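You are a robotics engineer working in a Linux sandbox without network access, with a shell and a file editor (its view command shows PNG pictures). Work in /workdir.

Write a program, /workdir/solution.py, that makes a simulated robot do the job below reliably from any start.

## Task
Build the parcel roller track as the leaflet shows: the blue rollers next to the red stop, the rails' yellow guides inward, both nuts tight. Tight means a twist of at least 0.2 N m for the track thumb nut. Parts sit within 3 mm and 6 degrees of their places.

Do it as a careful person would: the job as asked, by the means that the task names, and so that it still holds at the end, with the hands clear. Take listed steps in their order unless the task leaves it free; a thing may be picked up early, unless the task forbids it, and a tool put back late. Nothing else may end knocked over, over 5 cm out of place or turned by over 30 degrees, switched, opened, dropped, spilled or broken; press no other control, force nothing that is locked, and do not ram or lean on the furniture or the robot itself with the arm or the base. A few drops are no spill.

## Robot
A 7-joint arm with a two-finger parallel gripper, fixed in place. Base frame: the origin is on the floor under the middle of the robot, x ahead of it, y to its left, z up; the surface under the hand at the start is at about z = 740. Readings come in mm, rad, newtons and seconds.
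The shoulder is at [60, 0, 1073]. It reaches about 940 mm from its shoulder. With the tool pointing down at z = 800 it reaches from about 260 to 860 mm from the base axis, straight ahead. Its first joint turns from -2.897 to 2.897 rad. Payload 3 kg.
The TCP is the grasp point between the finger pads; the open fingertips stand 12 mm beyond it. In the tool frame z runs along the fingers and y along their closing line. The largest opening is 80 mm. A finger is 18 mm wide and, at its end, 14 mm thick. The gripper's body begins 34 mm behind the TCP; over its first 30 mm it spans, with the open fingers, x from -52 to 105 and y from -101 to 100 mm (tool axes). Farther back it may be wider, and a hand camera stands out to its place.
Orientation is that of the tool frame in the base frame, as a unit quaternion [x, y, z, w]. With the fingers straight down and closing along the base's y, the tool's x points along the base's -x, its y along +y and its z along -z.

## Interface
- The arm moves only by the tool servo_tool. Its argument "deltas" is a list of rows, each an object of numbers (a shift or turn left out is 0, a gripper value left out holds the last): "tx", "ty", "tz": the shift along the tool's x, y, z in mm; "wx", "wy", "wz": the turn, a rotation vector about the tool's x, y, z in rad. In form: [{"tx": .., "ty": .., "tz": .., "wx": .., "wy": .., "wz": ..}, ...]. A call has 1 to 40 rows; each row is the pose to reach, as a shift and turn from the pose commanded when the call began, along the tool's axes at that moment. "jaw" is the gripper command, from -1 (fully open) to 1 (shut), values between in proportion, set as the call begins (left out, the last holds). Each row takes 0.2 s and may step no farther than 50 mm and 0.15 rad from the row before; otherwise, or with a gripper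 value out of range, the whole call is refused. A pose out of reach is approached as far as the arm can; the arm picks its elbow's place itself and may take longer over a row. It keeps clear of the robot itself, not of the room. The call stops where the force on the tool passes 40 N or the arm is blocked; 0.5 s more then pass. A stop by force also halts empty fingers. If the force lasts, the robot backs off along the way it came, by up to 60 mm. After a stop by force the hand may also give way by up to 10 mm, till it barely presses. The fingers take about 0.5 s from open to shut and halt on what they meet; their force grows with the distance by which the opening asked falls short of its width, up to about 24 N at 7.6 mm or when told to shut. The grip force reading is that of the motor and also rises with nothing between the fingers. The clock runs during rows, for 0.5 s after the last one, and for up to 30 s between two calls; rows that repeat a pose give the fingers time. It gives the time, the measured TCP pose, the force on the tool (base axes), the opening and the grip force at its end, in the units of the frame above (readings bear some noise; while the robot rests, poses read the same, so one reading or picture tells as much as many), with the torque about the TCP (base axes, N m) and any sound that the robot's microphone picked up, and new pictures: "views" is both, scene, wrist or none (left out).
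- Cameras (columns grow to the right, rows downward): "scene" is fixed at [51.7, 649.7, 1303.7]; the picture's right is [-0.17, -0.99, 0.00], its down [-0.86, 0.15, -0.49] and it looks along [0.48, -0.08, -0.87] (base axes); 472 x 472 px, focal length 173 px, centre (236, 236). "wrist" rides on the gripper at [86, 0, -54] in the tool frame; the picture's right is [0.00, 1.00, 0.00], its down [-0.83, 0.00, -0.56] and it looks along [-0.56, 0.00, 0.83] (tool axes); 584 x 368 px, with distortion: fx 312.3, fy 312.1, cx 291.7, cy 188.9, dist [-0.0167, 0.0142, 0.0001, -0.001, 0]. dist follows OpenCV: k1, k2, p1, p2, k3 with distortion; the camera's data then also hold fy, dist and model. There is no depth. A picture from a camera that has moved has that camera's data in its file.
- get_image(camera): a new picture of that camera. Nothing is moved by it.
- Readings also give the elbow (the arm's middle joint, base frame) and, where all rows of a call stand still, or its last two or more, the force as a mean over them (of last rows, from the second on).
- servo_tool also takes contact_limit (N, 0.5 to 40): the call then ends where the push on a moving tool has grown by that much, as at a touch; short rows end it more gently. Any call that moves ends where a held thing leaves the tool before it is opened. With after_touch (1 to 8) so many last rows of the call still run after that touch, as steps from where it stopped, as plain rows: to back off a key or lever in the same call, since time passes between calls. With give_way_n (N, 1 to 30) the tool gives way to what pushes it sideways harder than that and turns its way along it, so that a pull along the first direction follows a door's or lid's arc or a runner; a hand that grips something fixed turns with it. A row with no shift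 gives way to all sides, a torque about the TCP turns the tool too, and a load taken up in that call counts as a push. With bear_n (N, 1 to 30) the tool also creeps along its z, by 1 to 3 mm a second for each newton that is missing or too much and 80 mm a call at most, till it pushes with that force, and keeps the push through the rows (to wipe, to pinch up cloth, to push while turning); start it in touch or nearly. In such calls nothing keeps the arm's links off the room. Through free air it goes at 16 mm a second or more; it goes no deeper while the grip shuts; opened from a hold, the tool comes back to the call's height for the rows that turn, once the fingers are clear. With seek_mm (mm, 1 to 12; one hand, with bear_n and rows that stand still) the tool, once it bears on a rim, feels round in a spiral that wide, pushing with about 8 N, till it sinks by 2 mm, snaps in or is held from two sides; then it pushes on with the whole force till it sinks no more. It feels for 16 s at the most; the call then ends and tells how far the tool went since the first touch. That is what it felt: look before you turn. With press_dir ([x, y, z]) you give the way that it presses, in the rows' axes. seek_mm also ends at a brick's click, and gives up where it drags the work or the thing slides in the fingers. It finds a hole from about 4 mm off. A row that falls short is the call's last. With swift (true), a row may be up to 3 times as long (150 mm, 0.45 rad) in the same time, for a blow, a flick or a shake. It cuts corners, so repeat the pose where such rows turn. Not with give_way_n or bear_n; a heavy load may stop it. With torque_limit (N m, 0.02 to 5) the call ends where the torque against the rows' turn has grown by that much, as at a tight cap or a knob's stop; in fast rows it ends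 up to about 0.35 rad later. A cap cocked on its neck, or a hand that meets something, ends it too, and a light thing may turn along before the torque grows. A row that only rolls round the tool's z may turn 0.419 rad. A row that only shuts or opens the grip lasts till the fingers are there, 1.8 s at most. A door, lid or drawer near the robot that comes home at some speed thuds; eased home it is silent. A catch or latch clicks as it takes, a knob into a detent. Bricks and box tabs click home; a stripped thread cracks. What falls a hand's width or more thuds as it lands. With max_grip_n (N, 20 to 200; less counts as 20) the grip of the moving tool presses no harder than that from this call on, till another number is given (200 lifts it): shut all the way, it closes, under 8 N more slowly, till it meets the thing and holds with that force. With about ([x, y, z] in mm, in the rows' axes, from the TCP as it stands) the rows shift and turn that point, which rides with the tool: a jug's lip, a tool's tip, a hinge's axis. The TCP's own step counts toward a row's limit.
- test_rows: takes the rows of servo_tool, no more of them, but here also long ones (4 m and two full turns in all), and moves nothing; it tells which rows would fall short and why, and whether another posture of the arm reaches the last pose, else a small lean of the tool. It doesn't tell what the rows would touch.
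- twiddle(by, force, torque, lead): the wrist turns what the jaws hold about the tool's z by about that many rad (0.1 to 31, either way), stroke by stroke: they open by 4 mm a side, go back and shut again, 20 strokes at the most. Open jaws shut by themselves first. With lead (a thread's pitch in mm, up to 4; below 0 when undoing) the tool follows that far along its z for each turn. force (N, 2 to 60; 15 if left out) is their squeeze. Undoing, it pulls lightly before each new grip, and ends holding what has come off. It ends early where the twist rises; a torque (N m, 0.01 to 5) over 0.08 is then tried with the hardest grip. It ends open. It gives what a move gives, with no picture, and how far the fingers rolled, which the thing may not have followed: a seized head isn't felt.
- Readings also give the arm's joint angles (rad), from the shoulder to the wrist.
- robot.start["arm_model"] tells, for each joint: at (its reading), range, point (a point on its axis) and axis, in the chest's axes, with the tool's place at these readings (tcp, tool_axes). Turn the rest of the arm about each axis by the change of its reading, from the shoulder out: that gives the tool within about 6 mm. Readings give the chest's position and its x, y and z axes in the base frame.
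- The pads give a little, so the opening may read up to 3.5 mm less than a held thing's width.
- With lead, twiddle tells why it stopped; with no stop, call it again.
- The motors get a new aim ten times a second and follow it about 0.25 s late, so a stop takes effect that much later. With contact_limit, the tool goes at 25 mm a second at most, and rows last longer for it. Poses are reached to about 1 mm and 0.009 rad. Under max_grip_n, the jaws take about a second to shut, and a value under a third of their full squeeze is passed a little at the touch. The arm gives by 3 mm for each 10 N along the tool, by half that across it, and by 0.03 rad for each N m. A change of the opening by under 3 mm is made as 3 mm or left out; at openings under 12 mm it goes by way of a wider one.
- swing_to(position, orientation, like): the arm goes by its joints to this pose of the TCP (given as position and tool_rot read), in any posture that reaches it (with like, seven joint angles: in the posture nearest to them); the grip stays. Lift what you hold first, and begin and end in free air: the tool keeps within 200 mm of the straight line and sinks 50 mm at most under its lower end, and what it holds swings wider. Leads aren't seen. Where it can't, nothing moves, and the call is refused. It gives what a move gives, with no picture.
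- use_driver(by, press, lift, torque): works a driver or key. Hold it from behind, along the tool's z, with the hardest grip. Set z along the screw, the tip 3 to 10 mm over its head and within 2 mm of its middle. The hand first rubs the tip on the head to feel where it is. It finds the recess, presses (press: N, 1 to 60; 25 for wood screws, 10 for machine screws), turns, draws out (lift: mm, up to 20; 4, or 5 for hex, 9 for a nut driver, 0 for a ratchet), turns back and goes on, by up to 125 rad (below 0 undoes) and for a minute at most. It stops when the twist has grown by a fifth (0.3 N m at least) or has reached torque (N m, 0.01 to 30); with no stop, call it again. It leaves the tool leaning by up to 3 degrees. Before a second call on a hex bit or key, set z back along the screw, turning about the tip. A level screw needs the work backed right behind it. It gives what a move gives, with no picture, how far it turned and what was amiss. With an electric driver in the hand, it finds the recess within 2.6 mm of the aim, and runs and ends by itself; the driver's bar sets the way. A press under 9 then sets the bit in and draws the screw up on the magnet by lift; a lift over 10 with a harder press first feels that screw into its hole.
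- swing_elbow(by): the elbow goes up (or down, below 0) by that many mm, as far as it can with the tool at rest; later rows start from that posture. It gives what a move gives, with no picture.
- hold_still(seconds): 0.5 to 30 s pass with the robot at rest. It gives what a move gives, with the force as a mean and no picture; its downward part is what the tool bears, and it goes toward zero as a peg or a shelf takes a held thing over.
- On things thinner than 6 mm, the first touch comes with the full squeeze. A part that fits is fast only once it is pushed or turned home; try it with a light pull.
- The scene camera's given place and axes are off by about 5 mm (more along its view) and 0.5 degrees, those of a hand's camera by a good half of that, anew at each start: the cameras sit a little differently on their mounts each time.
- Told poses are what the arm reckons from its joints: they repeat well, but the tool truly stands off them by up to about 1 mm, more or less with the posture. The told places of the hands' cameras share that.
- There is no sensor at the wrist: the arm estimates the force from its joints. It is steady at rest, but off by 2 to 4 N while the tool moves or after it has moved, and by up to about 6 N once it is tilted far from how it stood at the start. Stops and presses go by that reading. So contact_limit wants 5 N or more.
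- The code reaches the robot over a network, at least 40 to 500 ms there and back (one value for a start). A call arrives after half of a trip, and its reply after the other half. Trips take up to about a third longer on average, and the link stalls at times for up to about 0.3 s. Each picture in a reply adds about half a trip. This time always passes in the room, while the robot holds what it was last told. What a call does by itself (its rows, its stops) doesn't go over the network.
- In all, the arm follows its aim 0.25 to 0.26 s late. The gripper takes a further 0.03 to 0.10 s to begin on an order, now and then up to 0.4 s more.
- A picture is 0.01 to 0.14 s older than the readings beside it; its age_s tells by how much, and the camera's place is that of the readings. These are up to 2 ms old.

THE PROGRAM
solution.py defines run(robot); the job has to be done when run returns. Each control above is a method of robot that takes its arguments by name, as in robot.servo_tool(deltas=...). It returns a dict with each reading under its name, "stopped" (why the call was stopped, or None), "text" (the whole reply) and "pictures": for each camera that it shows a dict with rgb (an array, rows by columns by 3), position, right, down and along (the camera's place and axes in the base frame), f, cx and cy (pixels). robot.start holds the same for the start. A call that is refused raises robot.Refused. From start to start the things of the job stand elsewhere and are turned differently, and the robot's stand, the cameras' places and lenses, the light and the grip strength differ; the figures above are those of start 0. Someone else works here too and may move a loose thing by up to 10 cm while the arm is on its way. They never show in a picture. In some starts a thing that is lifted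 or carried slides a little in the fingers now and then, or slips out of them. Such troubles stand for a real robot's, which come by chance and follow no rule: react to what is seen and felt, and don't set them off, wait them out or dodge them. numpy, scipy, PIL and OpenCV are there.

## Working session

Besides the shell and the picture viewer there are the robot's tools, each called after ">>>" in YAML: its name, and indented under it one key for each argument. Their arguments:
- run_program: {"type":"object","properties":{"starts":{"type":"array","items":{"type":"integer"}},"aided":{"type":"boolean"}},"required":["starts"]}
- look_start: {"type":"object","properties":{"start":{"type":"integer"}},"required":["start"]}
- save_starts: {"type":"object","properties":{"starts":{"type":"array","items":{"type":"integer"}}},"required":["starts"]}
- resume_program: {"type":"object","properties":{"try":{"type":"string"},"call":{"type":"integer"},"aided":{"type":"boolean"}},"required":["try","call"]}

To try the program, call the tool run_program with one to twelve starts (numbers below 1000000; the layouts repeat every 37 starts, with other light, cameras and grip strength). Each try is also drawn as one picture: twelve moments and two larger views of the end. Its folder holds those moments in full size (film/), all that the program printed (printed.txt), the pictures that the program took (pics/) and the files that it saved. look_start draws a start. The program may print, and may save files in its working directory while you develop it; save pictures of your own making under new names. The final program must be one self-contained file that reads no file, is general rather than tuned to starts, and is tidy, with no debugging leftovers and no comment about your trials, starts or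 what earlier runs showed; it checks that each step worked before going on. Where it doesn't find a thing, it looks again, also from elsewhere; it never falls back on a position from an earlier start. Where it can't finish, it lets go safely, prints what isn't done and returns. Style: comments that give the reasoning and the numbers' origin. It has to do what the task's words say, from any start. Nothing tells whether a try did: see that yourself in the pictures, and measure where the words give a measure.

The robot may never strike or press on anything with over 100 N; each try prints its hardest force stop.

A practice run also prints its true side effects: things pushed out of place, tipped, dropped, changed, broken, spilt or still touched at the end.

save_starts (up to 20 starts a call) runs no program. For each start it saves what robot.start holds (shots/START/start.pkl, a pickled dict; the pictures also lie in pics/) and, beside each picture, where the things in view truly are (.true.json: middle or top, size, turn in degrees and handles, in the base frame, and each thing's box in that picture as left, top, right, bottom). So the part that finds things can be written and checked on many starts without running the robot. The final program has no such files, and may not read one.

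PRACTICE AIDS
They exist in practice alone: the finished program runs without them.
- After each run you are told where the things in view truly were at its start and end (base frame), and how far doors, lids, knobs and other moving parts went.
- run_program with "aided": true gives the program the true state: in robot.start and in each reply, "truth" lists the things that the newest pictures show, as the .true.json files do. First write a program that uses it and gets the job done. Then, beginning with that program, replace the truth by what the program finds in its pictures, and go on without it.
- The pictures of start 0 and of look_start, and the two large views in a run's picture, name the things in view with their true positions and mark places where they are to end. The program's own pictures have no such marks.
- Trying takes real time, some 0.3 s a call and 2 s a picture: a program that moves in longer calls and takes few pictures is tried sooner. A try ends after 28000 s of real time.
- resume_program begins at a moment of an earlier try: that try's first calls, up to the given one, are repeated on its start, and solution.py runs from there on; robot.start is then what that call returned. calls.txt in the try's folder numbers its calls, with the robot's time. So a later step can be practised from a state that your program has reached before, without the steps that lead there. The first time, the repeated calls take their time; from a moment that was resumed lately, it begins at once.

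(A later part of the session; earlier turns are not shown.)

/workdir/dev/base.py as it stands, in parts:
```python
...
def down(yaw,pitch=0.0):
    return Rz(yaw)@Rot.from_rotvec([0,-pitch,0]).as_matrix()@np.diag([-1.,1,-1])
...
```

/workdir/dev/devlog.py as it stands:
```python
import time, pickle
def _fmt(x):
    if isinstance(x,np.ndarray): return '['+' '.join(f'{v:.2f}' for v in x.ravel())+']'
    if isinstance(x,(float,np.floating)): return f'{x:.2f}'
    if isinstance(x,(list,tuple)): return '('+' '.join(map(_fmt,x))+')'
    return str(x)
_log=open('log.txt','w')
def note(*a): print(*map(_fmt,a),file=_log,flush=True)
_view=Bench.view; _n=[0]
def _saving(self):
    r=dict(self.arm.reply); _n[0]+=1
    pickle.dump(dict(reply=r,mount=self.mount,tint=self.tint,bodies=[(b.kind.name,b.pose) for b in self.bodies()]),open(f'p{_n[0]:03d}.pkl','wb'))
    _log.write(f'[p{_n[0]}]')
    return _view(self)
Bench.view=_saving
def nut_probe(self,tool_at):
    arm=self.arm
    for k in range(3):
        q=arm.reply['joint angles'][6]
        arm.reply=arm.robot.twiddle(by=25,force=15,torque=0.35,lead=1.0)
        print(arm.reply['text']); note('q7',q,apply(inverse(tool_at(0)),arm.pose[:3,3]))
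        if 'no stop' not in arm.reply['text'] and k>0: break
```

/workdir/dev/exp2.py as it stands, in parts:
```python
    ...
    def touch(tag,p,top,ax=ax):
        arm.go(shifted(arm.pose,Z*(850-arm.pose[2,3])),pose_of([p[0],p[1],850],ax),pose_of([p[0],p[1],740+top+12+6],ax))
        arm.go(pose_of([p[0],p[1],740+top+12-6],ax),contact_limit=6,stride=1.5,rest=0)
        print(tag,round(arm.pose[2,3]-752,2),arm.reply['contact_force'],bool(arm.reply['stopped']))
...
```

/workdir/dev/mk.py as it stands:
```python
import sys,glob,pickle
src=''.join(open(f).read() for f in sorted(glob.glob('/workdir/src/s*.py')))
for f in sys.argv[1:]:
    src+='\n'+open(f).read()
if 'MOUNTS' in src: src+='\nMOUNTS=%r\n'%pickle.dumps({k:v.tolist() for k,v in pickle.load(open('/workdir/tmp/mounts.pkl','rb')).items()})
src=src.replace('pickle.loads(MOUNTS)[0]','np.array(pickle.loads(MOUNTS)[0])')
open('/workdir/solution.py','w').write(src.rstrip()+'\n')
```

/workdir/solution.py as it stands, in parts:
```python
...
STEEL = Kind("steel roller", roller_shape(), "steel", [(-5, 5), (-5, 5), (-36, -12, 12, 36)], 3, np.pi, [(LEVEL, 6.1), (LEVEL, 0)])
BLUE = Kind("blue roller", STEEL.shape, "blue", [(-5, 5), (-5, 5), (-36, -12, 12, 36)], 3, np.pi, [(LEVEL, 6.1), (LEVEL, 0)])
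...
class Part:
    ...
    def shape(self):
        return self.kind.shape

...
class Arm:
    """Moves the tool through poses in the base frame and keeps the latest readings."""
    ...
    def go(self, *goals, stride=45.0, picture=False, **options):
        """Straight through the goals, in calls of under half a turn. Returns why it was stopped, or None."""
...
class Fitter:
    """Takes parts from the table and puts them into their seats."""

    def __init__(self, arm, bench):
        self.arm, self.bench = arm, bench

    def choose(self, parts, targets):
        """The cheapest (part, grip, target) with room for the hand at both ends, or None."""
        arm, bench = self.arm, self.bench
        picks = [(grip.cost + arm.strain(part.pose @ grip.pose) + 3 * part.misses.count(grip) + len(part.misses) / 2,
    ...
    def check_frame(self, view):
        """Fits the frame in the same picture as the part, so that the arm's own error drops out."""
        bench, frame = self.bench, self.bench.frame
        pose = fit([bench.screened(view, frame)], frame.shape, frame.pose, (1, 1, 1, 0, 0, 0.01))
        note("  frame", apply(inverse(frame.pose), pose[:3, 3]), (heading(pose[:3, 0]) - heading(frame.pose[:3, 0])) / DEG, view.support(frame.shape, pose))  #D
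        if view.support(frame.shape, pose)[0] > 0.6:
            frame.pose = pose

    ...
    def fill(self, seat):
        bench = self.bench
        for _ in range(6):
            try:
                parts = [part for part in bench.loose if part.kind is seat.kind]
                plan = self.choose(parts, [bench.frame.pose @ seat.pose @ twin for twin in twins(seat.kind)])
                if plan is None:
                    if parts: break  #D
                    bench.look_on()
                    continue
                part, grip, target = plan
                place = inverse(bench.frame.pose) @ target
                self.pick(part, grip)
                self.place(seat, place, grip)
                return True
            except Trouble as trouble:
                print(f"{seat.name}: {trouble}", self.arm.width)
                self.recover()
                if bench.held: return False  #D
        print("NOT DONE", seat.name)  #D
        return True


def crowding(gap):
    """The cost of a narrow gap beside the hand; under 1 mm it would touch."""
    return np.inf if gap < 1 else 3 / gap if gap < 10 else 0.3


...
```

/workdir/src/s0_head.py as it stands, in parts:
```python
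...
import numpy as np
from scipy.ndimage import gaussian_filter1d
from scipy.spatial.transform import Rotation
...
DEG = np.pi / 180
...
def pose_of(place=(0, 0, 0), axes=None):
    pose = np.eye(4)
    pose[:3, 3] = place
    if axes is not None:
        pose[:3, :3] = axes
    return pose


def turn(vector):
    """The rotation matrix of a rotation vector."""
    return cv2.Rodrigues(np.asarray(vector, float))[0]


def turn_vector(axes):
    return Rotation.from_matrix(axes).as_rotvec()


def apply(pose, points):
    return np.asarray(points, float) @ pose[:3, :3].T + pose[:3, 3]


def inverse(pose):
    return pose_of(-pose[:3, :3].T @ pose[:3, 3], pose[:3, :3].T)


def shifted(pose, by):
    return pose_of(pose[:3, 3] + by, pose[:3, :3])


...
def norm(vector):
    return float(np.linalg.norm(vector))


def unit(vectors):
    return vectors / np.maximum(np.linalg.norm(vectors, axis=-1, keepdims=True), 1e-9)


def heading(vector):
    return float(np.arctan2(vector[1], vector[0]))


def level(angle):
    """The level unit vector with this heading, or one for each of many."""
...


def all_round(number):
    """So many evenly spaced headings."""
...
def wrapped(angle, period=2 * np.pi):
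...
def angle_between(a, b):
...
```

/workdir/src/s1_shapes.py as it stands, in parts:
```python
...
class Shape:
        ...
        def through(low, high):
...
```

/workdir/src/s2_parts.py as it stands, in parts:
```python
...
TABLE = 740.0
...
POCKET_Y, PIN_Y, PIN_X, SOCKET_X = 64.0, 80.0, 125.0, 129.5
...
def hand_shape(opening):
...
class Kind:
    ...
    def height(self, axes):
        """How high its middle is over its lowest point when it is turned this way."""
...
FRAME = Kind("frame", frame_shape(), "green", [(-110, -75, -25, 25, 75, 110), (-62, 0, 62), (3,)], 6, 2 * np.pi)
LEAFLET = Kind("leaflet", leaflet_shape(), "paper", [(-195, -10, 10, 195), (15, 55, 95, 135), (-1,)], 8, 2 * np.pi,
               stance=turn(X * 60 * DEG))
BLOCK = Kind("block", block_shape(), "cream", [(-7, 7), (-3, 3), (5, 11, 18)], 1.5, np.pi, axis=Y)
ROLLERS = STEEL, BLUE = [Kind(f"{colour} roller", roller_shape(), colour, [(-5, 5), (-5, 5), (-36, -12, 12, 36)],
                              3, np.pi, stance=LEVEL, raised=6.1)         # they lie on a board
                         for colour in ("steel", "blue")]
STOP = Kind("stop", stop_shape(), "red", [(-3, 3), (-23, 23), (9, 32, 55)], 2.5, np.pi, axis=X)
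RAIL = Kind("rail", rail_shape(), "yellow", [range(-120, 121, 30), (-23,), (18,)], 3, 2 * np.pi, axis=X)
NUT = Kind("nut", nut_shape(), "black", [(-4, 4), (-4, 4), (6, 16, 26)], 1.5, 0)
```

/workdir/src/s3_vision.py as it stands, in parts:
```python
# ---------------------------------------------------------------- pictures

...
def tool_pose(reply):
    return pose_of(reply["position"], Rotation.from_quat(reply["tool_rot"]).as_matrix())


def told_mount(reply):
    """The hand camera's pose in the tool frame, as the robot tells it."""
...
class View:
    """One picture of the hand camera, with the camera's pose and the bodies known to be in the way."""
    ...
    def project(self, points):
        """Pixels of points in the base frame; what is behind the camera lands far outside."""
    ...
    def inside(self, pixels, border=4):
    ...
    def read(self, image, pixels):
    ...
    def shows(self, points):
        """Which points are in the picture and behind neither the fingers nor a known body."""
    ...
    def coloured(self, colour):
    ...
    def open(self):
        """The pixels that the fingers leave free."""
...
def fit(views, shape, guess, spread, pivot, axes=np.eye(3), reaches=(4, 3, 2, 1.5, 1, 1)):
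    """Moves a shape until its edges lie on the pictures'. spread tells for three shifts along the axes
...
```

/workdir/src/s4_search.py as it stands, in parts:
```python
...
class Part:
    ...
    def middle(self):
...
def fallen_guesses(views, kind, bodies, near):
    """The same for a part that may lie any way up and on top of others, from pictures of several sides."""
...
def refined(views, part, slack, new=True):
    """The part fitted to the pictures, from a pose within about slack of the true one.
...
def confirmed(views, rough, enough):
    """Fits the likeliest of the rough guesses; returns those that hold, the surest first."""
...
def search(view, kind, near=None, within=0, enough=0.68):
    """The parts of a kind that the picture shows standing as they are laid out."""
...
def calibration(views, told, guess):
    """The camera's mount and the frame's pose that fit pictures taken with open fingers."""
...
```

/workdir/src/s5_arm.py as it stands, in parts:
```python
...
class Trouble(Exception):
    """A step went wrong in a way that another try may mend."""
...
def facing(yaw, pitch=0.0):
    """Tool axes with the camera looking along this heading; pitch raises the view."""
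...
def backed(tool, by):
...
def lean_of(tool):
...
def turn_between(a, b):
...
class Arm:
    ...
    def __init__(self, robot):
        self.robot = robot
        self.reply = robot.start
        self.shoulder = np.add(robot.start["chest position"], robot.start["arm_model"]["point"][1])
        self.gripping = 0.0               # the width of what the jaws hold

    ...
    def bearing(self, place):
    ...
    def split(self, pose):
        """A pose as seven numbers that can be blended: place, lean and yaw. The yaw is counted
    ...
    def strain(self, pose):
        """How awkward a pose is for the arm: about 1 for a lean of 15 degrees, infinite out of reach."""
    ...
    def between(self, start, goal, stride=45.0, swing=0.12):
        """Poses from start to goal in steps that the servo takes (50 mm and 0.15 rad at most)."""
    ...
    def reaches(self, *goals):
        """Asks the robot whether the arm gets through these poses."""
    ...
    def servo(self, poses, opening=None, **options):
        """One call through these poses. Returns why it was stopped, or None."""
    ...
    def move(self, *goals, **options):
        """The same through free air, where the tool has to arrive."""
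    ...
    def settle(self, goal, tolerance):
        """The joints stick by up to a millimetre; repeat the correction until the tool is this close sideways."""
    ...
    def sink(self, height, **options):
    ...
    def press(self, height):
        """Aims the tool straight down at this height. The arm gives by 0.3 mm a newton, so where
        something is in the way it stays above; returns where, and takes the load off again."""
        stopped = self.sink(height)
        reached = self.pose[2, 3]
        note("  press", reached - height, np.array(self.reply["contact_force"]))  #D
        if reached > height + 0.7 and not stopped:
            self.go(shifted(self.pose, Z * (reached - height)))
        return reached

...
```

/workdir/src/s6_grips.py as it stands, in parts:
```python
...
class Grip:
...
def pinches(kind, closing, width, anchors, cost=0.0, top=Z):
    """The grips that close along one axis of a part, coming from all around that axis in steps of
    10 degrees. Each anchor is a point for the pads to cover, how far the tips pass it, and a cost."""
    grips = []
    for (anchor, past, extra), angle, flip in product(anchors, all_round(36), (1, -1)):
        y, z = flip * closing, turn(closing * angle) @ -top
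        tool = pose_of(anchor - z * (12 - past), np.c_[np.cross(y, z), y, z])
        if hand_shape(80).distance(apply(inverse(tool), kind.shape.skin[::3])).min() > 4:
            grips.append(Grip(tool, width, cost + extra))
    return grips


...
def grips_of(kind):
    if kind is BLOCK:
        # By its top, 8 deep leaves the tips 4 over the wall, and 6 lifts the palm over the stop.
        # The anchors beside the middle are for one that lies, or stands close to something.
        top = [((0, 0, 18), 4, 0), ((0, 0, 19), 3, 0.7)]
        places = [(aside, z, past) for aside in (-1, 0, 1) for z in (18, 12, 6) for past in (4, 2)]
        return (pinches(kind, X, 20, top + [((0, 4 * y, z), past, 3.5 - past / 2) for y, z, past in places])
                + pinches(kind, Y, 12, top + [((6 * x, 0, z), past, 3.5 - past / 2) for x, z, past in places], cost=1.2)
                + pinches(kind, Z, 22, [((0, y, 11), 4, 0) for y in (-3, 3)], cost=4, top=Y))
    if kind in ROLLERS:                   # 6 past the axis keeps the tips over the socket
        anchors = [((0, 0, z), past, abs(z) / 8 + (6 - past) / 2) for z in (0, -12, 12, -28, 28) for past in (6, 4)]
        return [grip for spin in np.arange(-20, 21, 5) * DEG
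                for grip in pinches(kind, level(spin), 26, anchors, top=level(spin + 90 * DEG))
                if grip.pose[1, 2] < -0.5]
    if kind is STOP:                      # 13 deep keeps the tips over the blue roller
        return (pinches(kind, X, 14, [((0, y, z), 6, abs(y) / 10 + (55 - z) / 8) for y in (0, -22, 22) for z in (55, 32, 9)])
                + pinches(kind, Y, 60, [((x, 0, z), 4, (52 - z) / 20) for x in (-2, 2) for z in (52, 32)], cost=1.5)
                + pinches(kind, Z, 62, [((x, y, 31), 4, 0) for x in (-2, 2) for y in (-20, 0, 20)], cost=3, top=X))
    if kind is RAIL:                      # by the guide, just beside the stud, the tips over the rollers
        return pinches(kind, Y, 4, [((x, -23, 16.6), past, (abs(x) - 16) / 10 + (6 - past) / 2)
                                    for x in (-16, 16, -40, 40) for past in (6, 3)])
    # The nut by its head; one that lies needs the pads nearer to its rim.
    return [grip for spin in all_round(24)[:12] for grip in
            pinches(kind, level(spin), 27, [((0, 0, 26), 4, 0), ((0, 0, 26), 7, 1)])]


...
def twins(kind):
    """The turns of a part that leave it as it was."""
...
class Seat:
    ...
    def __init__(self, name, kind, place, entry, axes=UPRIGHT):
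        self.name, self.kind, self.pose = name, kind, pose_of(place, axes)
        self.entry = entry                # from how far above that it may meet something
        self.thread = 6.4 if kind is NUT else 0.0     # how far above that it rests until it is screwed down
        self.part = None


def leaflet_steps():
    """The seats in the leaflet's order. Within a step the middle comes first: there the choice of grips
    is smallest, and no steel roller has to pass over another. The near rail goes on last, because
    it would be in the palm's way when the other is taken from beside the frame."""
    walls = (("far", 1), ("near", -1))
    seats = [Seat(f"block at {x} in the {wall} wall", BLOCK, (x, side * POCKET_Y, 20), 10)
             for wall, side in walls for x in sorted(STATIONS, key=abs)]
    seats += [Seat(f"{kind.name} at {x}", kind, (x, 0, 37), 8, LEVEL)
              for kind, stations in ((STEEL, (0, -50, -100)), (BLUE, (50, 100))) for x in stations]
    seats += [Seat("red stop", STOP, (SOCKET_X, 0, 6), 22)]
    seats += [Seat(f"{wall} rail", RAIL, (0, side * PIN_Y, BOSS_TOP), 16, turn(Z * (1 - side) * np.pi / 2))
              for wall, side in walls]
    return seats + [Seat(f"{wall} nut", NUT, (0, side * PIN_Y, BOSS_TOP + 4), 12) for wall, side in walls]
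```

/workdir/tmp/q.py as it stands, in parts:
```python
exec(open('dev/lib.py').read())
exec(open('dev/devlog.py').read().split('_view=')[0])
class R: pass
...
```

```bash
cd /workdir; python - <<'E'
def sub(f,a,b,n=1):
    s=open(f).read(); assert a in s,(f,a); open(f,'w').write(s.replace(a,b,n))
sub('src/s6_grips.py','''        tool = pose_of(anchor - z * (12 - past), np.c_[np.cross(y, z), y, z])
        if hand_shape(80).distance(apply(inverse(tool), kind.shape.skin[::3])).min() > 4:
            grips.append(Grip(tool, width, cost + extra))
''','''        grip = Grip(pose_of(anchor - z * (12 - past), np.c_[np.cross(y, z), y, z]), width, cost + extra)
        if hand_shape(grip.opening).distance(apply(inverse(grip.pose), kind.shape.corners)).min() > 1.5:
            grips.append(grip)
''')
sub('src/s6_grips.py','''    # The nut by its head; one that lies needs the pads nearer to its rim.
    return [grip for spin in all_round(24)[:12] for grip in
            pinches(kind, level(spin), 27, [((0, 0, 26), 4, 0), ((0, 0, 26), 7, 1)])]
''','''    return [grip for spin in all_round(24)[:12]               # the nut by its head
            for grip in pinches(kind, level(spin), 27, [((0, 0, 26), 5, 0)])]
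''')
sub('src/s6_grips.py','''        self.part = None

''','''        self.part = None

    def takes(self, pose):
        """Whether a part at this pose sits here; a little stricter than the task's 3 mm and 6 degrees."""
        kind, off = self.kind, inverse(self.pose) @ pose
        shift = apply(off, kind.middle) - kind.middle
        shift[2] -= np.clip(shift[2], 0, self.thread)
        if kind.shape.boxes:
            angle = min(turn_between(off, twin) for twin in twins(kind))
        else:                             # round parts may have any spin
            angle = min(angle_between(off[:3, 2], twin[:3, 2]) for twin in twins(kind))
        if norm(shift) < 20: note("  off seat", shift, angle / DEG)  #D
        return norm(shift) < 2.5 and angle < 5 * DEG

''')
E
cat > src/s7_table.py <<'E'
# ---------------------------------------------------------------- what is where

CELL = 5.0                                # of the maps of the table
GRID = np.dstack([*np.mgrid[-1000:1000:CELL, -1000:1000:CELL], np.full((400, 400), TABLE)])


def cells(points):
    return tuple(np.clip(np.rint(points[:, :2] / CELL).astype(int) + 200, 0, 399).T)


class Bench:
    """Keeps track of the things on the table, and takes the hand about between them."""

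    def __init__(self, arm, seats):
        self.arm, self.seats = arm, seats
        self.mount = told_mount(arm.robot.start)
        self.tint = None
        self.frame = self.leaflet = None
        self.loose = []
        self.held = None                  # the part in the fingers ...
        self.hold = None                  # ... and its pose in the tool frame
        self.bare = np.zeros(GRID.shape[:2], bool)        # where the table has been seen with nothing on it
        self.tabletop = np.zeros_like(self.bare)          # between the kit's parts there surely is table

    def bodies(self, but=()):
        seated = [seat for seat in self.seats if seat.part]
        for seat in seated:
            seat.part.pose = self.frame.pose @ shifted(seat.pose, Z * seat.thread)
        if self.held:
            self.held.pose = self.arm.pose @ self.hold
        known = [self.frame, self.leaflet, self.held] + [seat.part for seat in seated] + self.loose
        return [part for part in known if part and part not in but]

    def missing(self):
        """The kinds of which fewer parts are known than seats are empty."""
        known = Counter(part.kind for part in self.loose + [self.held] if part)
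        return list(Counter(seat.kind for seat in self.seats if not seat.part) - known)

    def relief(self, *but):
        """A map of how high the known bodies reach."""
        heights = np.full(GRID.shape[:2], TABLE)
        for body in self.bodies(but=(*but, self.held)):
            skin = body.skin
            np.maximum.at(heights, cells(skin), skin[:, 2])
        return heights

    def free_spots(self, part):
        """A few places on the bare table near a part, each with the map of how much room there is."""
        free = self.bare & (self.relief(part) == TABLE)
        free[cells(part.skin)] |= part.bottom < TABLE + 2
        space = CELL * cv2.distanceTransform(np.uint8(free), cv2.DIST_L2, 5)
        reach = np.linalg.norm((GRID - self.arm.shoulder)[..., :2], axis=2)
        merit = np.minimum(space, 100) - 0.06 * np.linalg.norm(GRID - part.middle, axis=2)
        merit[~self.tabletop | (np.abs(reach - 570) > 170)] = -np.inf
        spots = []
        for _ in range(6):
            spots.append(GRID.reshape(-1, 3)[merit.argmax()])
            merit[np.linalg.norm(GRID - spots[-1], axis=2) < 40] = -np.inf
        return spots, space

    # ---- moving

    def room(self, tool, opening, but=()):
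        """The least gap between the hand at this pose and the table or a known body."""
        hand, back = hand_shape(round(opening)), inverse(tool)
        gap = apply(tool, hand.corners)[:, 2].min() - TABLE
        for body in self.bodies(but=(*but, self.held)):
            if gap > 0 and norm(body.middle - tool[:3, 3]) < body.kind.radius + 250:
                points = apply(back @ body.pose, body.shape.skin)
                points = points[(np.abs(points - (30, 0, -140)) < (100, 120, 170)).all(1)]
                gap = min(gap, hand.distance(points).min(initial=np.inf))
        return gap

    def travel(self, *goals, **options):
        """Through the goals, 8 mm clear of all that is on the way, but no higher: a part that slips
        out then doesn't bounce far. Things that aren't of the kit, like the scanner, are under 30 tall."""
        arm = self.arm
        load = hand_shape(round(max(arm.width, options.get("opening", 0)))).skin
        if self.held:
            load = np.vstack([load, apply(self.hold, self.held.shape.skin)])
        unseen = 62 if STOP in self.missing() else 30
        tops = cv2.dilate(np.maximum(self.relief(), TABLE + unseen), np.ones((5, 5))) + 8
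        way = [arm.pose] + arm.through(goals, 25)
        loads = (apply(pose, load) for pose in way)
        heights = [pose[2, 3] + max(0, (tops[cells(each)] - each[:, 2]).max()) for pose, each in zip(way, loads)]
        # Without dips; up a row early and down a row late, because the arm cuts corners.
        heights = np.minimum(np.maximum.accumulate(heights), np.maximum.accumulate(heights[::-1])[::-1])
        way = [shifted(pose, Z * (height - pose[2, 3])) for pose, height in zip(way, maximum_filter1d(heights, 3))]
        arm.move(way[0], *way, way[-1], goals[-1], stride=30, **options)

    # ---- looking

    def view(self):
        return View(self.arm.reply, self.mount, self.tint)

    def screened(self, view, *but):
        view.screens = [(body.shape, body.pose) for body in self.bodies(but)]
        return view

    def look(self, target, distance, aside=0.0, pitch=0.0):
        """A picture centred on a place, from the robot's side of it or so far round to the left."""
        arm = self.arm
        axes = facing(arm.bearing(target) + aside * DEG, pitch * DEG)
        camera = axes @ self.mount[:3, :]
        tool = pose_of(target - camera[:, 2] * distance - camera[:, 3], axes)
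        for _ in range(10):
            reach = norm((tool[:3, 3] - arm.shoulder)[:2])
            if arm.strain(tool) < 6 and self.room(tool, 80) > 20 and reach > 290:
                break
            tool = shifted(tool, level(arm.bearing(target)) * (30 if reach < 400 else -30))
        jaws = {} if self.held else {"opening": 80}
        try:
            self.travel(tool, picture=True, **jaws)
        except Slipped:
            raise
        except Trouble:                   # a picture from a little short of there does as well
            arm.go(arm.pose, picture=True, **jaws)
        return self.view()

    def find_frame(self):
        """Sweeps the table from high up, to both sides of where the hand starts."""
        start = self.arm.bearing(self.arm.pose[:3, 3])
        for aside, radius in [(a, 430) for a in (0, 35, 70, -35, -70)] + [(a, 340) for a in (-52, -17, 17, 52, 90)]:
            yaw = start + aside * DEG
            tool = pose_of(self.arm.shoulder * (1, 1, 0) + level(yaw) * radius + Z * (TABLE + 290), facing(yaw, 8 * DEG))
            self.arm.move(tool, picture=True, opening=80)
            for frame in search(self.view(), FRAME, enough=0.35)[:1]:
                note("frame?", frame.middle, frame.score, frame.info)  #D
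                if self.calibrate(frame):
                    return
        raise Trouble("the frame is nowhere to be seen")

    def calibrate(self, frame):
        """The camera sits up to 7 mm off its told place. Pictures of the frame from four sides agree
        only with the true mount, and the pads in them show where the TCP is; all is solved together."""
        views = [self.look(frame.middle, 260, aside, pitch) for aside, pitch in ((-60, 0), (0, -12), (65, 0), (130, -8))]
        mount, pose = calibration(views, self.mount, frame.pose)
        poses = [pose, pose @ pose_of(axes=turn(Z * np.pi))]      # only the socket tells its ends apart
        supports = [np.mean([view.support(frame.shape, each)[0] for view in views]) for each in poses]
        note("calibrated", mount[:3, 3], supports, pose[:3, 3], heading(pose[:3, 0]) / DEG)  #D
        if max(supports) < 0.6:
            return False
        pose = poses[np.argmax(supports)]
        self.mount, self.frame = mount, Part(FRAME, pose)
        # Most of what lies round the frame is bare table: that gives the colour that all others are counted from.
        ring = apply(pose, level(all_round(300)) * (200, 140, 0))
        tones = [view.read(view.tones, view.project(ring[self.screened(view).shows(ring)])) for view in views]
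        self.tint = np.median(np.vstack(tones), axis=0)[:2]
        return True

    def find_leaflet(self):
        """It stands close behind the frame, so the hand has to know of it."""
        for aside in (5, 20, -10):
            yaw = self.arm.bearing(self.frame.middle) + aside * DEG
            self.travel(pose_of(self.frame.middle - level(yaw) * 220 + Z * 280, facing(yaw, 25 * DEG)), picture=True)
            found = search(self.screened(self.view()), LEAFLET, self.frame.middle, 450, enough=0.5)
            note("leaflet", [(apply(inverse(self.frame.pose), p.pose[:3, 3]), p.score) for p in found[:2]])  #D
            if found:
                self.leaflet = found[0]
                return

    def review(self, view):
        """Brings the map of the bare table and the loose parts up to date with a picture.
        Forgets the parts that are plainly not where they were, and returns them."""
        pixels = view.project(GRID)
        plain = cv2.erode(np.uint8(view.coloured("table") & view.open), np.ones((5, 5))) > 0
        self.bare |= view.read(plain, pixels) & view.inside(pixels) & (np.linalg.norm(GRID - view.eye, axis=2) < 500)
        gone = []
        for part in list(self.loose):
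            in_sight = self.screened(view, part).shows(part.core).mean()
            away = norm(part.middle - view.eye)
            if in_sight < 0.4 or away > 420:
                continue
            again = refined([view], part, 1.5, new=False)
            if again.score > 0.6:         # of two sightings the nearer counts more
                if again.score * 300 / away > part.score or norm(again.middle - part.middle) > 1.5 and again.score > 0.75:
                    part.pose, part.score = again.pose, again.score * 300 / away
            elif in_sight > 0.9 and again.score < 0.45:
                gone.append(part)
                self.loose.remove(part)
                note("  gone", part.kind.name, self.local(part.middle), again.score, getattr(again, "info", None))  #D
        return gone

    def local(self, points):
        return apply(inverse(self.frame.pose), points)

    def admit(self, parts, view):
        """Takes note of those of the newly found parts that are within reach and in no known body's place."""
        for part in parts:
            if all(body.distance(part.core).min() > 1 for body in self.bodies()) and norm((part.middle - self.arm.shoulder)[:2]) < 950:
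                note("  new", part.kind.name, self.local(part.middle), "up", part.pose[2, :3], part.score, part.rough, part.info)  #D
                part.score *= 300 / norm(part.middle - view.eye)
                self.loose.append(part)

    def scan(self, view, kinds, near=None, within=0):
        """Searches a picture for parts of these kinds that stand as they were laid out."""
        for kind in kinds:
            self.screened(view, *(part for part in self.loose if part.kind is kind))
            self.admit(search(view, kind, near, within), view)

    def spots(self):
        """Places to search: rings round the frame, as far as the arm can work."""
        places = [apply(self.frame.pose, level(angle * DEG) * radius)
                  for radius in (270, 440) for angle in (20, -30, -90, -160, 160, 70)]
        return [place for place in places if 330 < norm((place - self.arm.shoulder)[:2]) < 900]

    def survey(self):
        """Looks over the table, from up to three sides, until all parts of the kit are found."""
        for aside, place in product((0, 60, -60), self.spots()):
            if not self.missing():
                break
            view = self.look(place, 310, aside, -8)
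            self.review(view)
            self.scan(view, self.missing())
        things = np.vstack([apply(body.pose, body.shape.corners) for body in self.loose + [self.frame]])
        outline = cv2.convexHull(np.array(cells(things), np.int32)[::-1].T.copy())
        self.tabletop |= cv2.erode(cv2.fillConvexPoly(np.uint8(self.tabletop), outline, 1), np.ones((7, 7))) > 0
        note("survey", Counter(p.kind.name for p in self.loose))  #D

    def hunt(self, kind, place):
        """Finds a part that has fallen or been moved: at the place where it was lost, round it, or
        anywhere on the table. Whatever it has knocked away there is searched for with it."""
        wanted, place = {kind}, np.r_[place[:2], TABLE + 20]
        ring = [place + aside for aside in level(all_round(6) + self.arm.bearing(place)) * 150]
        for attempt, spot in enumerate([place, place] + ring + self.spots()):
            if not wanted & set(self.missing()):
                return
            if not 300 < norm((spot - self.arm.shoulder)[:2]) < 920:
                continue
            distance = max(180, 130 + kind.radius) + (50 if attempt else 0)
            views = [self.look(spot, distance, aside, -8) for aside in ((-50, 50, 160) if attempt == 1 else (-95, 0, 110))]
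            wanted |= {part.kind for view in views for part in self.review(view)}
            for each in wanted & set(self.missing()):
                views = [self.screened(view) for view in views]
                note("  hunt", each.name, attempt, self.local(spot), round(time.process_time()))  #D
                self.admit(confirmed(views, fallen_guesses(views, each, self.bodies(), spot), 0.6), views[1])


E
cat > src/s8_job.py <<'E'
# ---------------------------------------------------------------- choosing grips

HOVER = 45.0                              # from here the camera has a part in the middle of its picture


def crowding(gap):
    """The cost of a narrow gap beside the hand; under 1 mm it would touch."""
    return np.inf if gap < 1 else 3 / min(gap, 10)


class Planner:
    """Chooses which part to take, by which grip, and where to bring it."""

    def __init__(self, arm, bench):
        self.arm, self.bench = arm, bench

    def room_to_pick(self, part, grip):
        tool = part.pose @ grip.pose
        gap = np.inf
        if part.kind in ROLLERS and abs(part.bottom - TABLE - part.kind.raised) < 2:      # over their board
            gap = apply(tool, hand_shape(grip.opening).corners)[:, 2].min() - part.bottom
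        for back in (0, 15, HOVER):
            if gap > 0:
                gap = min(gap, self.bench.room(backed(tool, back), grip.opening, [part]))
        return gap

    def room_to_place(self, part, grip, target):
        """A millimetre is added: a part guides the fingers as it goes in."""
        tool = target @ grip.pose
        gap = self.bench.room(tool, grip.opening, [part])
        for other in (shifted(tool, Z * 15), backed(tool, 30)) if gap > 0 else ():
            gap = min(gap, self.bench.room(other, grip.opening, [part]))
        return gap + (1 if tool[2, 3] > TABLE + 36 else 0)

    def cheapest(self, parts, targets, lean):
        """The best (part, grip, target) with room for the hand at both ends, or None. targets are poses
        with their costs; lean limits the tool's there. The dear checks are made for the best ones only."""
        arm, order, queue = self.arm, count(), []

        def push(cost, *plan):
            if cost < np.inf:
                heappush(queue, (cost, next(order), *plan))

        for part in parts:
            for grip in grips_of(part.kind):
                upright = -part.pose[2, :3] @ grip.pose[:3, 2]
                if upright > 0.55:
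                    push(grip.cost + 3 * part.misses.count(grip) + len(part.misses) / 2, "reach", part, grip, None)
        ups = np.array([target[2, :3] for target, _ in targets])
        refusals = 0
        while queue and refusals < 12:
            cost, _, stage, part, grip, target = heappop(queue)
            fitting = np.flatnonzero(-ups @ grip.pose[:3, 2] > np.cos(lean))
            if stage == "reach" and len(fitting):
                push(cost + arm.strain(part.pose @ grip.pose), "pick", part, grip, None)
            elif stage == "pick":
                cost += crowding(self.room_to_pick(part, grip))
                for target, extra in (targets[k] for k in fitting if cost < np.inf):
                    push(cost + extra + arm.strain(target @ grip.pose), "place", part, grip, target)
            elif stage == "place":
                push(cost + crowding(self.room_to_place(part, grip, target)), "arm", part, grip, target)
            elif stage == "arm":
                tool = part.pose @ grip.pose
                note(f"  plan cost {cost:.2f}", self.bench.local(part.middle), "->", self.bench.local(target[:3, 3]), "width", grip.width, "leans", [round(lean_of(p @ grip.pose) / DEG) for p in (part.pose, target)], "yaws", [round((arm.split(p @ grip.pose)[6] - arm.bearing(p[:3, 3])) / DEG) for p in (part.pose, target)], "room", self.room_to_pick(part, grip), self.room_to_place(part, grip, target))  #D
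                if cost < 4 or arm.reaches(backed(tool, HOVER), tool, target @ grip.pose):
                    return part, grip, target
                refusals += 1
        return None

    def to_seat(self, parts, seat):
        return self.cheapest(parts, [(self.bench.frame.pose @ seat.pose @ twin, 0) for twin in twins(seat.kind)], 36 * DEG)

    def to_table(self, part):
        """The hand can tip a part by 80 degrees at most, and not over the frame: so one that has fallen
        is first stood up on the table, and one that is upside down is first laid on its side."""
        kind = part.kind
        spots, space = self.bench.free_spots(part)
        # Blocks and nuts right themselves from up to 24 degrees, the tall stop from only 10.
        tilts = (-10, 10) if kind in (BLOCK, NUT) else ()
        standing = [(kind.stance, 0)] + [(turn(axis * tilt * DEG), 1) for axis in (X, Y) for tilt in tilts]
        lying = [(turn(X * side * (90 + tilt) * DEG), abs(tilt) / 10) for side in (-1, 1) for tilt in (0, *tilts)]
        for stances in [standing, lying][:2 if kind in (BLOCK, NUT, STOP) else 1]:
            targets = []
            for spot, (stance, cost), yaw in product(spots, stances, all_round(12)):
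                axes = turn(Z * yaw) @ stance
                target = kind.pose(spot + Z * kind.height(axes), axes)
                free = space[cells(apply(target, kind.shape.corners))].min()
                # To stand a lying part up, the hand leans to its top: best across the arm's reach.
                across = 0 if stances is standing else 8 * abs(np.sin(yaw - self.arm.bearing(spot)))
                if free > 10:
                    targets.append((target, cost + across + 200 / free))
            plan = self.cheapest([part], targets, 46 * DEG) if targets else None
            if plan:
                return plan
        return None

    def detour(self, goal):
        """Poses to pass on the way to a goal, so that a part that slips out can be taken up again."""
        bench, here = self.bench, self.arm.pose
        kind = bench.held.kind
        if kind in ROLLERS:
            # One that falls alongside others lodges between them. So it is drawn off the
            # board lengthwise, and crosses those in the frame before it is turned.
            axis = unit(bench.held.pose[:3, 2] * (1, 1, 0))
            drawn = shifted(here, axis * np.clip(axis @ (goal - here)[:3, 3], -100, 100))
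            return [drawn, pose_of(goal[:3, 3], here[:3, :3])] if kind is BLUE else [drawn]
        if kind is not BLOCK:
            return []
        # The fingers can't get a block out of the empty socket: keep 30 mm away from that.
        ends = bench.local([here[:3, 3], goal[:3, 3]])
        corners = [np.array([SOCKET_X + x, y, ends[1, 2]]) for x in (-44, 44) for y in (-68, 68)]

        def length(via):
            way = np.vstack([np.linspace(a, b, 30) for a, b in zip([ends[0], *via], [*via, ends[1]])])[:, :2]
            over = (np.abs(way[1:] - (SOCKET_X, 0)) < (38, 61)).all(1)
            return np.linalg.norm(np.diff(way, axis=0), axis=1) @ (1 + 20 * over)

        via = min((via for number in range(3) for via in permutations(corners, number)), key=length)
        turns = self.arm.between(here, goal, 10, 0.02)
        return [pose_of(apply(bench.frame.pose, corner), turns[len(turns) * (k + 1) // (len(via) + 1)][:3, :3])
                for k, corner in enumerate(via)]


# ---------------------------------------------------------------- the job

class Fitter:
    """Takes parts from the table and puts them into their seats."""

    def __init__(self, arm, bench):
        self.arm, self.bench, self.planner = arm, bench, Planner(arm, bench)

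    def pick(self, part, grip):
        arm, bench = self.arm, self.bench
        before = part.middle
        part.misses.append(grip)
        bench.travel(backed(part.pose @ grip.pose, HOVER), opening=grip.opening, picture=True)
        # Someone may have moved it, or put a block beside it, while the arm was on its way.
        view, part.score = bench.view(), 0
        gone = bench.review(view)
        bench.scan(view, [BLOCK] if part.kind is BLOCK else [], before, 150)
        note("  hover", part.middle - before, part.score, gone and "GONE")  #D
        if part.score == 0:
            bench.loose = [other for other in bench.loose if other is not part]
            gone.append(part)
        for other in gone:
            bench.hunt(other.kind, other.middle)
        if gone or self.planner.room_to_pick(part, grip) < 0.5:
            raise Trouble("things are no longer where they were")
        tool = part.pose @ grip.pose
        arm.move(backed(tool, 16))
        arm.settle(backed(tool, 16), 0.7)
        met = arm.go(tool, contact_limit=7) and norm((arm.pose - tool)[:3, 3]) > 2
        if not met:
            arm.jaws(0)
        note("  shut", met, arm.width, apply(inverse(tool), arm.pose[:3, 3]))  #D
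        if met or not grip.width - 3.5 < arm.width < grip.width + 2:
            self.let_go(grip.opening)
            bench.loose.remove(part)
            bench.hunt(part.kind, part.middle)
            raise Trouble("the fingers did not get hold of the part")
        # The pads centre the part and square it; along their faces it stays as it stood.
        drift = inverse(arm.pose) @ tool
        bench.hold = pose_of(drift[:3, 3] * (1, 0, 1), turn(turn_vector(drift[:3, :3]) * Y)) @ inverse(grip.pose)
        bench.held, arm.gripping = part, arm.width
        bench.loose.remove(part)

    def let_go(self, opening):
        """Opens the jaws and draws the fingers back along their length."""
        self.bench.held = None
        self.arm.jaws(opening)
        self.arm.go(backed(self.arm.pose, HOVER), picture=True)

    def check_hold(self, view):
        """Fits the part as it sits in the fingers, where it may have slid down."""
        bench, part, tool = self.bench, self.bench.held, self.arm.pose
        bench.screened(view, *bench.bodies())
        closing = tool[:3, 1]
        axes = np.c_[unit(np.cross(closing, Z)), closing, np.cross(unit(np.cross(closing, Z)), closing)]
        # A small part's distance from the camera is too vague to tell a shift along the pads from a slide.
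        spread = (0.04 if part.kind.radius < 30 else 1, 0.1, 2, 0.003, 0.03, 0.006)
        best, surest = None, 0.45
        for slide in (0, 2.5, 5, 8, 12):
            guess = shifted(tool @ bench.hold, -Z * slide)
            pose = fit([view], part.shape, guess, spread, apply(inverse(guess), tool[:3, 3]), axes, (6, 4, 3, 2, 1.5, 1))
            support = view.support(part.shape, pose)[0]
            if support > surest + 0.05:
                best, surest = pose, support
            if surest > 0.75:
                break
        was = tool @ bench.hold; note("  in hand", *(["NONE"] if best is None else [axes.T @ (apply(best, part.kind.middle) - apply(was, part.kind.middle)), axes.T @ turn_vector(best[:3, :3] @ was[:3, :3].T) / DEG]), surest)  #D
        if best is not None:
            bench.hold = inverse(tool) @ best

    def check_frame(self, view):
        """Fits the frame in the same picture as the part, so that the arm's own error drops out."""
        bench, frame = self.bench, self.bench.frame
        pivot = bench.local(self.arm.pose[:3, 3])
        pose = fit([bench.screened(view, frame)], frame.shape, frame.pose, (1, 1, 0.03, 0, 0, 0.0005), pivot)
        support, shown = view.support(frame.shape, pose)
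        note("  frame", bench.local(apply(pose, pivot)) - pivot, (heading(pose[:3, 0]) - heading(frame.pose[:3, 0])) / DEG, support, shown)  #D
        if support > 0.6:
            frame.pose = pose

    def insert(self, seat, place, grip):
        """Lowers the held part into its seat; returns whether it went all the way."""
        arm, bench = self.arm, self.bench

        def tool_at(height):
            return shifted(bench.frame.pose @ place @ inverse(bench.hold), Z * height)

        bench.travel(*self.planner.detour(tool_at(seat.entry + 8)), tool_at(seat.entry + 8), picture=True)
        for attempt in range(3):
            view = bench.view()
            self.check_hold(view)
            self.check_frame(view)
            arm.settle(tool_at(seat.entry + 2), 0.35 if seat.kind in (RAIL, NUT) else 0.55)
            home = tool_at(seat.thread)[2, 3]
            if arm.sink(home + 2.5, contact_limit=10):        # it has met a rim: feel round for the way in
                note("  blocked", arm.pose[2, 3] - home, np.array(arm.reply["contact_force"]))  #D
                arm.servo([arm.pose] * 5, bear_n=10, seek_mm=3, press_dir=list(-arm.pose[2, :3]))
            reached = arm.press(home - 2)
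            note("  down", (arm.pose - tool_at(seat.thread))[:3, 3], np.array(arm.reply["contact_force"]))  #D
            if reached < home + 2.5:      # on a rim it would stand at least 5 higher
                return True
            arm.move(shifted(arm.pose, Z * (seat.entry + 8)), tool_at(seat.entry + 8), picture=True)
        return False

    def put_down(self, target, grip):
        """Sets the held part on the table, and looks how it has come to rest."""
        arm, bench, part = self.arm, self.bench, self.bench.held
        bench.travel(shifted(target @ inverse(bench.hold), Z * 15), picture=True)
        self.check_hold(bench.view())
        # The grip stays as planned, since there may be just room for that; only a slide is made up for.
        tool = target @ grip.pose
        sunk = TABLE - apply(tool @ bench.hold, part.shape.corners)[:, 2].min()
        arm.move(shifted(tool, Z * (sunk + 4)))
        arm.press(tool[2, 3] + max(sunk, 0))
        self.let_go(grip.opening)
        bench.hunt(part.kind, apply(target, part.kind.middle))

    def inspect(self, seat):
        """Looks whether the part just released sits in its seat. The tilt of a long one shows only from the side."""
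        bench, kind = self.bench, seat.kind
        views = [bench.view()]
        part = Part(kind, bench.frame.pose @ shifted(seat.pose, Z * seat.thread))
        if kind is not BLOCK:
            across = heading(part.pose[:3, 1 if kind is RAIL else 0]) - self.arm.bearing(part.middle)
            views.append(bench.look(part.middle, 150 + kind.radius / 2, wrapped(across, np.pi) / DEG))
        part = refined([bench.screened(view) for view in views], part, 1.5, new=False)
        note("  inspect", part.score, getattr(part, "info", None))  #D
        if part.score > 0.45 and seat.takes(inverse(bench.frame.pose) @ part.pose):
            seat.part = part
        else:
            bench.hunt(kind, part.middle)

    def advance(self, seat):
        """Does the next thing that brings a part nearer to this seat."""
        bench, planner = self.bench, self.planner
        parts = [part for part in bench.loose if part.kind is seat.kind]
        if not parts:
            bench.survey()
            bench.hunt(seat.kind, bench.frame.middle)
            if seat.kind in bench.missing():
                raise GiveUp(f"no {seat.kind.name} is to be found")
            return
        wanted = Part(seat.kind, bench.frame.pose @ seat.pose).skin[::5]
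        in_the_way = [part for part in parts if part.distance(wanted).min() < 20]
        for part in in_the_way:
            if seat.takes(inverse(bench.frame.pose) @ part.pose):     # it has fallen right into place
                bench.loose.remove(part)
                seat.part = part
                return
        plan = planner.to_seat(in_the_way or parts, seat)
        if plan:
            part, grip, target = plan
            place = inverse(bench.frame.pose) @ target
            self.pick(part, grip)
            if self.insert(seat, place, grip):
                self.let_go(grip.opening)
                self.inspect(seat)
            else:
                self.set_aside(grip)
            return
        for part in in_the_way or parts:
            plan = planner.to_table(part)
            if plan:
                self.pick(*plan[:2])
                self.put_down(plan[2], plan[1])
                return
        raise GiveUp("no grip")

    def set_aside(self, grip):
        raise GiveUp("insertion failed")

    def fill(self, seat):
        bench = self.bench
        for _ in range(14):
            try:
                self.advance(seat)
            except Slipped as trouble:
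                print(f"{seat.name}: {trouble}")
                part, bench.held = bench.held, None
                place = apply(self.arm.pose @ bench.hold, part.kind.middle)
                note("  DROP", part.kind.name, bench.local(place))  #D
                bench.hunt(part.kind, place)
            except Trouble as trouble:
                print(f"{seat.name}: {trouble}")
                note("  TROUBLE", trouble)  #D
                if bench.held:
                    self.set_aside(None)
            if seat.part:
                return
        raise GiveUp("too many tries")

    def tighten(self, seat):
        arm, bench = self.arm, self.bench

        def tool_at():
            place = apply(bench.frame.pose @ seat.pose, Z * (31 + seat.thread))
            return pose_of(place, facing(arm.bearing(place)))

        bench.travel(backed(tool_at(), 25), opening=38)
        for _ in range(6):
            arm.settle(pose_of(tool_at()[:3, 3], facing(arm.split(arm.pose)[6])), 0.5)
            arm.reply = arm.robot.twiddle(by=25, force=15, torque=0.3, lead=1.0)
            note("  twiddle", {k: v for k, v in arm.reply.items() if k not in ("pictures", "text", "joint angles", "elbow", "chest position", "chest axes", "tool_rot")}, arm.reply["text"].split("\n")[-2:], (arm.pose - tool_at())[:3, 3])  #D
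            seat.thread = max(0, seat.thread - arm.reply["fingers rolled"] / (2 * np.pi))
            if arm.reply["stopped"]:
                break
        self.let_go(40)
        seat.thread, seat.part = 0, None
        self.inspect(seat)


class GiveUp(Exception):
    """The job can't be finished."""


def run(robot):
    seats = leaflet_steps()
    arm = Arm(robot)
    bench = Bench(arm, seats)
    fitter = Fitter(arm, bench)
    try:
        bench.find_frame()
        bench.find_leaflet()
        bench.survey()
        for seat in seats:
            note(seat.name, arm.reply["time_s"], round(time.process_time()))  #D
            fitter.fill(seat)
            if seat.kind is NUT:
                fitter.tighten(seat)
    except GiveUp as reason:
        note("NOT DONE", reason)  #D
        print(f"Not done: {reason}")
E
sed -i 's/from scipy.ndimage import gaussian_filter1d/from scipy.ndimage import gaussian_filter1d, maximum_filter1d/' src/s0_head.py
python - <<'E'
s=open('dev/devlog.py').read(); open('dev/devlog.py','w').write(s[:s.index('def nut_probe')])
E
cat > tmp/a.py <<'E'
exec(open('/workdir/dev/lib.py').read())
import time
def note(*a): print(*a)
for k in (BLOCK,STEEL,STOP,RAIL,NUT):
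    t=time.time(); print(k.name,len(grips_of(k)),round(time.time()-t,1))
v=load('017_start1',8)
for k in (BLOCK,STOP,NUT):
    t=time.time(); print(k.name,[(p.middle.round(1),round(p.score,2)) for p in search(v,k)],time.time()-t)
vs=[load('017_start2',n) for n in (90,91)]
bodies=vs[1].bodies
print([b.kind.name for b in bodies if b.kind is STOP])
bodies=[b for b in bodies if b.kind is not STOP]
for v in vs: v.screens=[(b.shape,b.pose) for b in bodies]
t=time.time(); g=fallen_guesses(vs,STOP,bodies,np.array([488,422,750.])); print(len(g),time.time()-t)
f=confirmed(vs,g,0.6); print(time.time()-t)
for p in sorted(confirmed.tried,key=lambda p:-p.score)[:8]: print(p.middle.round(1),p.pose[:3,2].round(2),p.pose[:3,0].round(2),round(p.score,2),p.rough,p.info)
E
python tmp/a.py 2>&1 | sed 's/np.float64//g'
```

```text
block 3024 0.6
steel roller 1611 1.4
stop 1020 0.2
rail 320 0.1
nut 864 0.2
block [(array([575.9, 388.6, 751.3]), (0.98)), (array([423.8, 366.4, 751.3]), (0.94)), (array([432.4, 409.3, 751.3]), (0.82)), (array([455.4, 320.1, 751.3]), (0.71))] 0.7931580543518066
stop [(array([512.3, 346.9, 772. ]), (0.99))] 0.03383994102478027
nut [(array([601.8, 328.6, 756. ]), (0.93)), (array([502.6, 435.3, 756. ]), (0.91))] 0.04291892051696777
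['stop']
10657 3.91260027885437
5.354633092880249
[487.6 420.3 746.2] [-1.   -0.09 -0.01] [-0.   -0.03  1.  ] 0.81 ((0.8938364684581757), 11) [(0.76, (1.0), (0.05), 1.0), (0.86, (1.0), (0.06), 1.0)]
[487.6 420.3 746.2] [-1.   -0.09 -0.  ] [-0.   -0.03  1.  ] 0.79 ((0.9812835156917572), 1) [(0.76, (1.0), (0.05), 1.0), (0.82, (1.0), (0.06), 1.0)]
[487.6 420.3 746.2] [-1.   -0.09 -0.01] [-0.   -0.03  1.  ] 0.79 ((0.9359740316867828), 5) [(0.76, (1.0), (0.05), 1.0), (0.82, (1.0), (0.06), 1.0)]
[487.6 420.3 746.2] [-1.   -0.09 -0.01] [-0.   -0.03  1.  ] 0.79 ((0.8862326145172119), 12) [(0.76, (1.0), (0.05), 1.0), (0.82, (1.0), (0.06), 1.0)]
[487.6 420.3 746.2] [-1.   -0.09 -0.01] [-0.   -0.02  1.  ] 0.77 ((0.8541712462902069), 19) [(0.76, (1.0), (0.05), 1.0), (0.78, (1.0), (0.06), 1.0)]
[487.5 420.3 746.1] [ 1.    0.09 -0.  ] [ 0.01 -0.03  1.  ] 0.77 ((0.9810197651386261), 2) [(0.7, (1.0), (0.07), 1.0), (0.85, (1.0), (0.06), 1.0)]
[487.5 420.3 746.1] [ 1.    0.09 -0.  ] [ 0.01 -0.03  1.  ] 0.77 ((0.8093970119953156), 30) [(0.69, (1.0), (0.07), 1.0), (0.85, (1.0), (0.06), 1.0)]
[487.6 420.3 746.3] [ 0.09 -1.   -0.03] [ 0.   -0.02  1.  ] 0.77 ((0.980739951133728), 4) [(0.74, (1.0), (0.0), 1.0), (0.79, (1.0), (0.0), 1.0)]
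```

```bash
cd /workdir; python dev/mk.py dev/devlog.py && python -m py_compile solution.py
```

```text
(no output)
```

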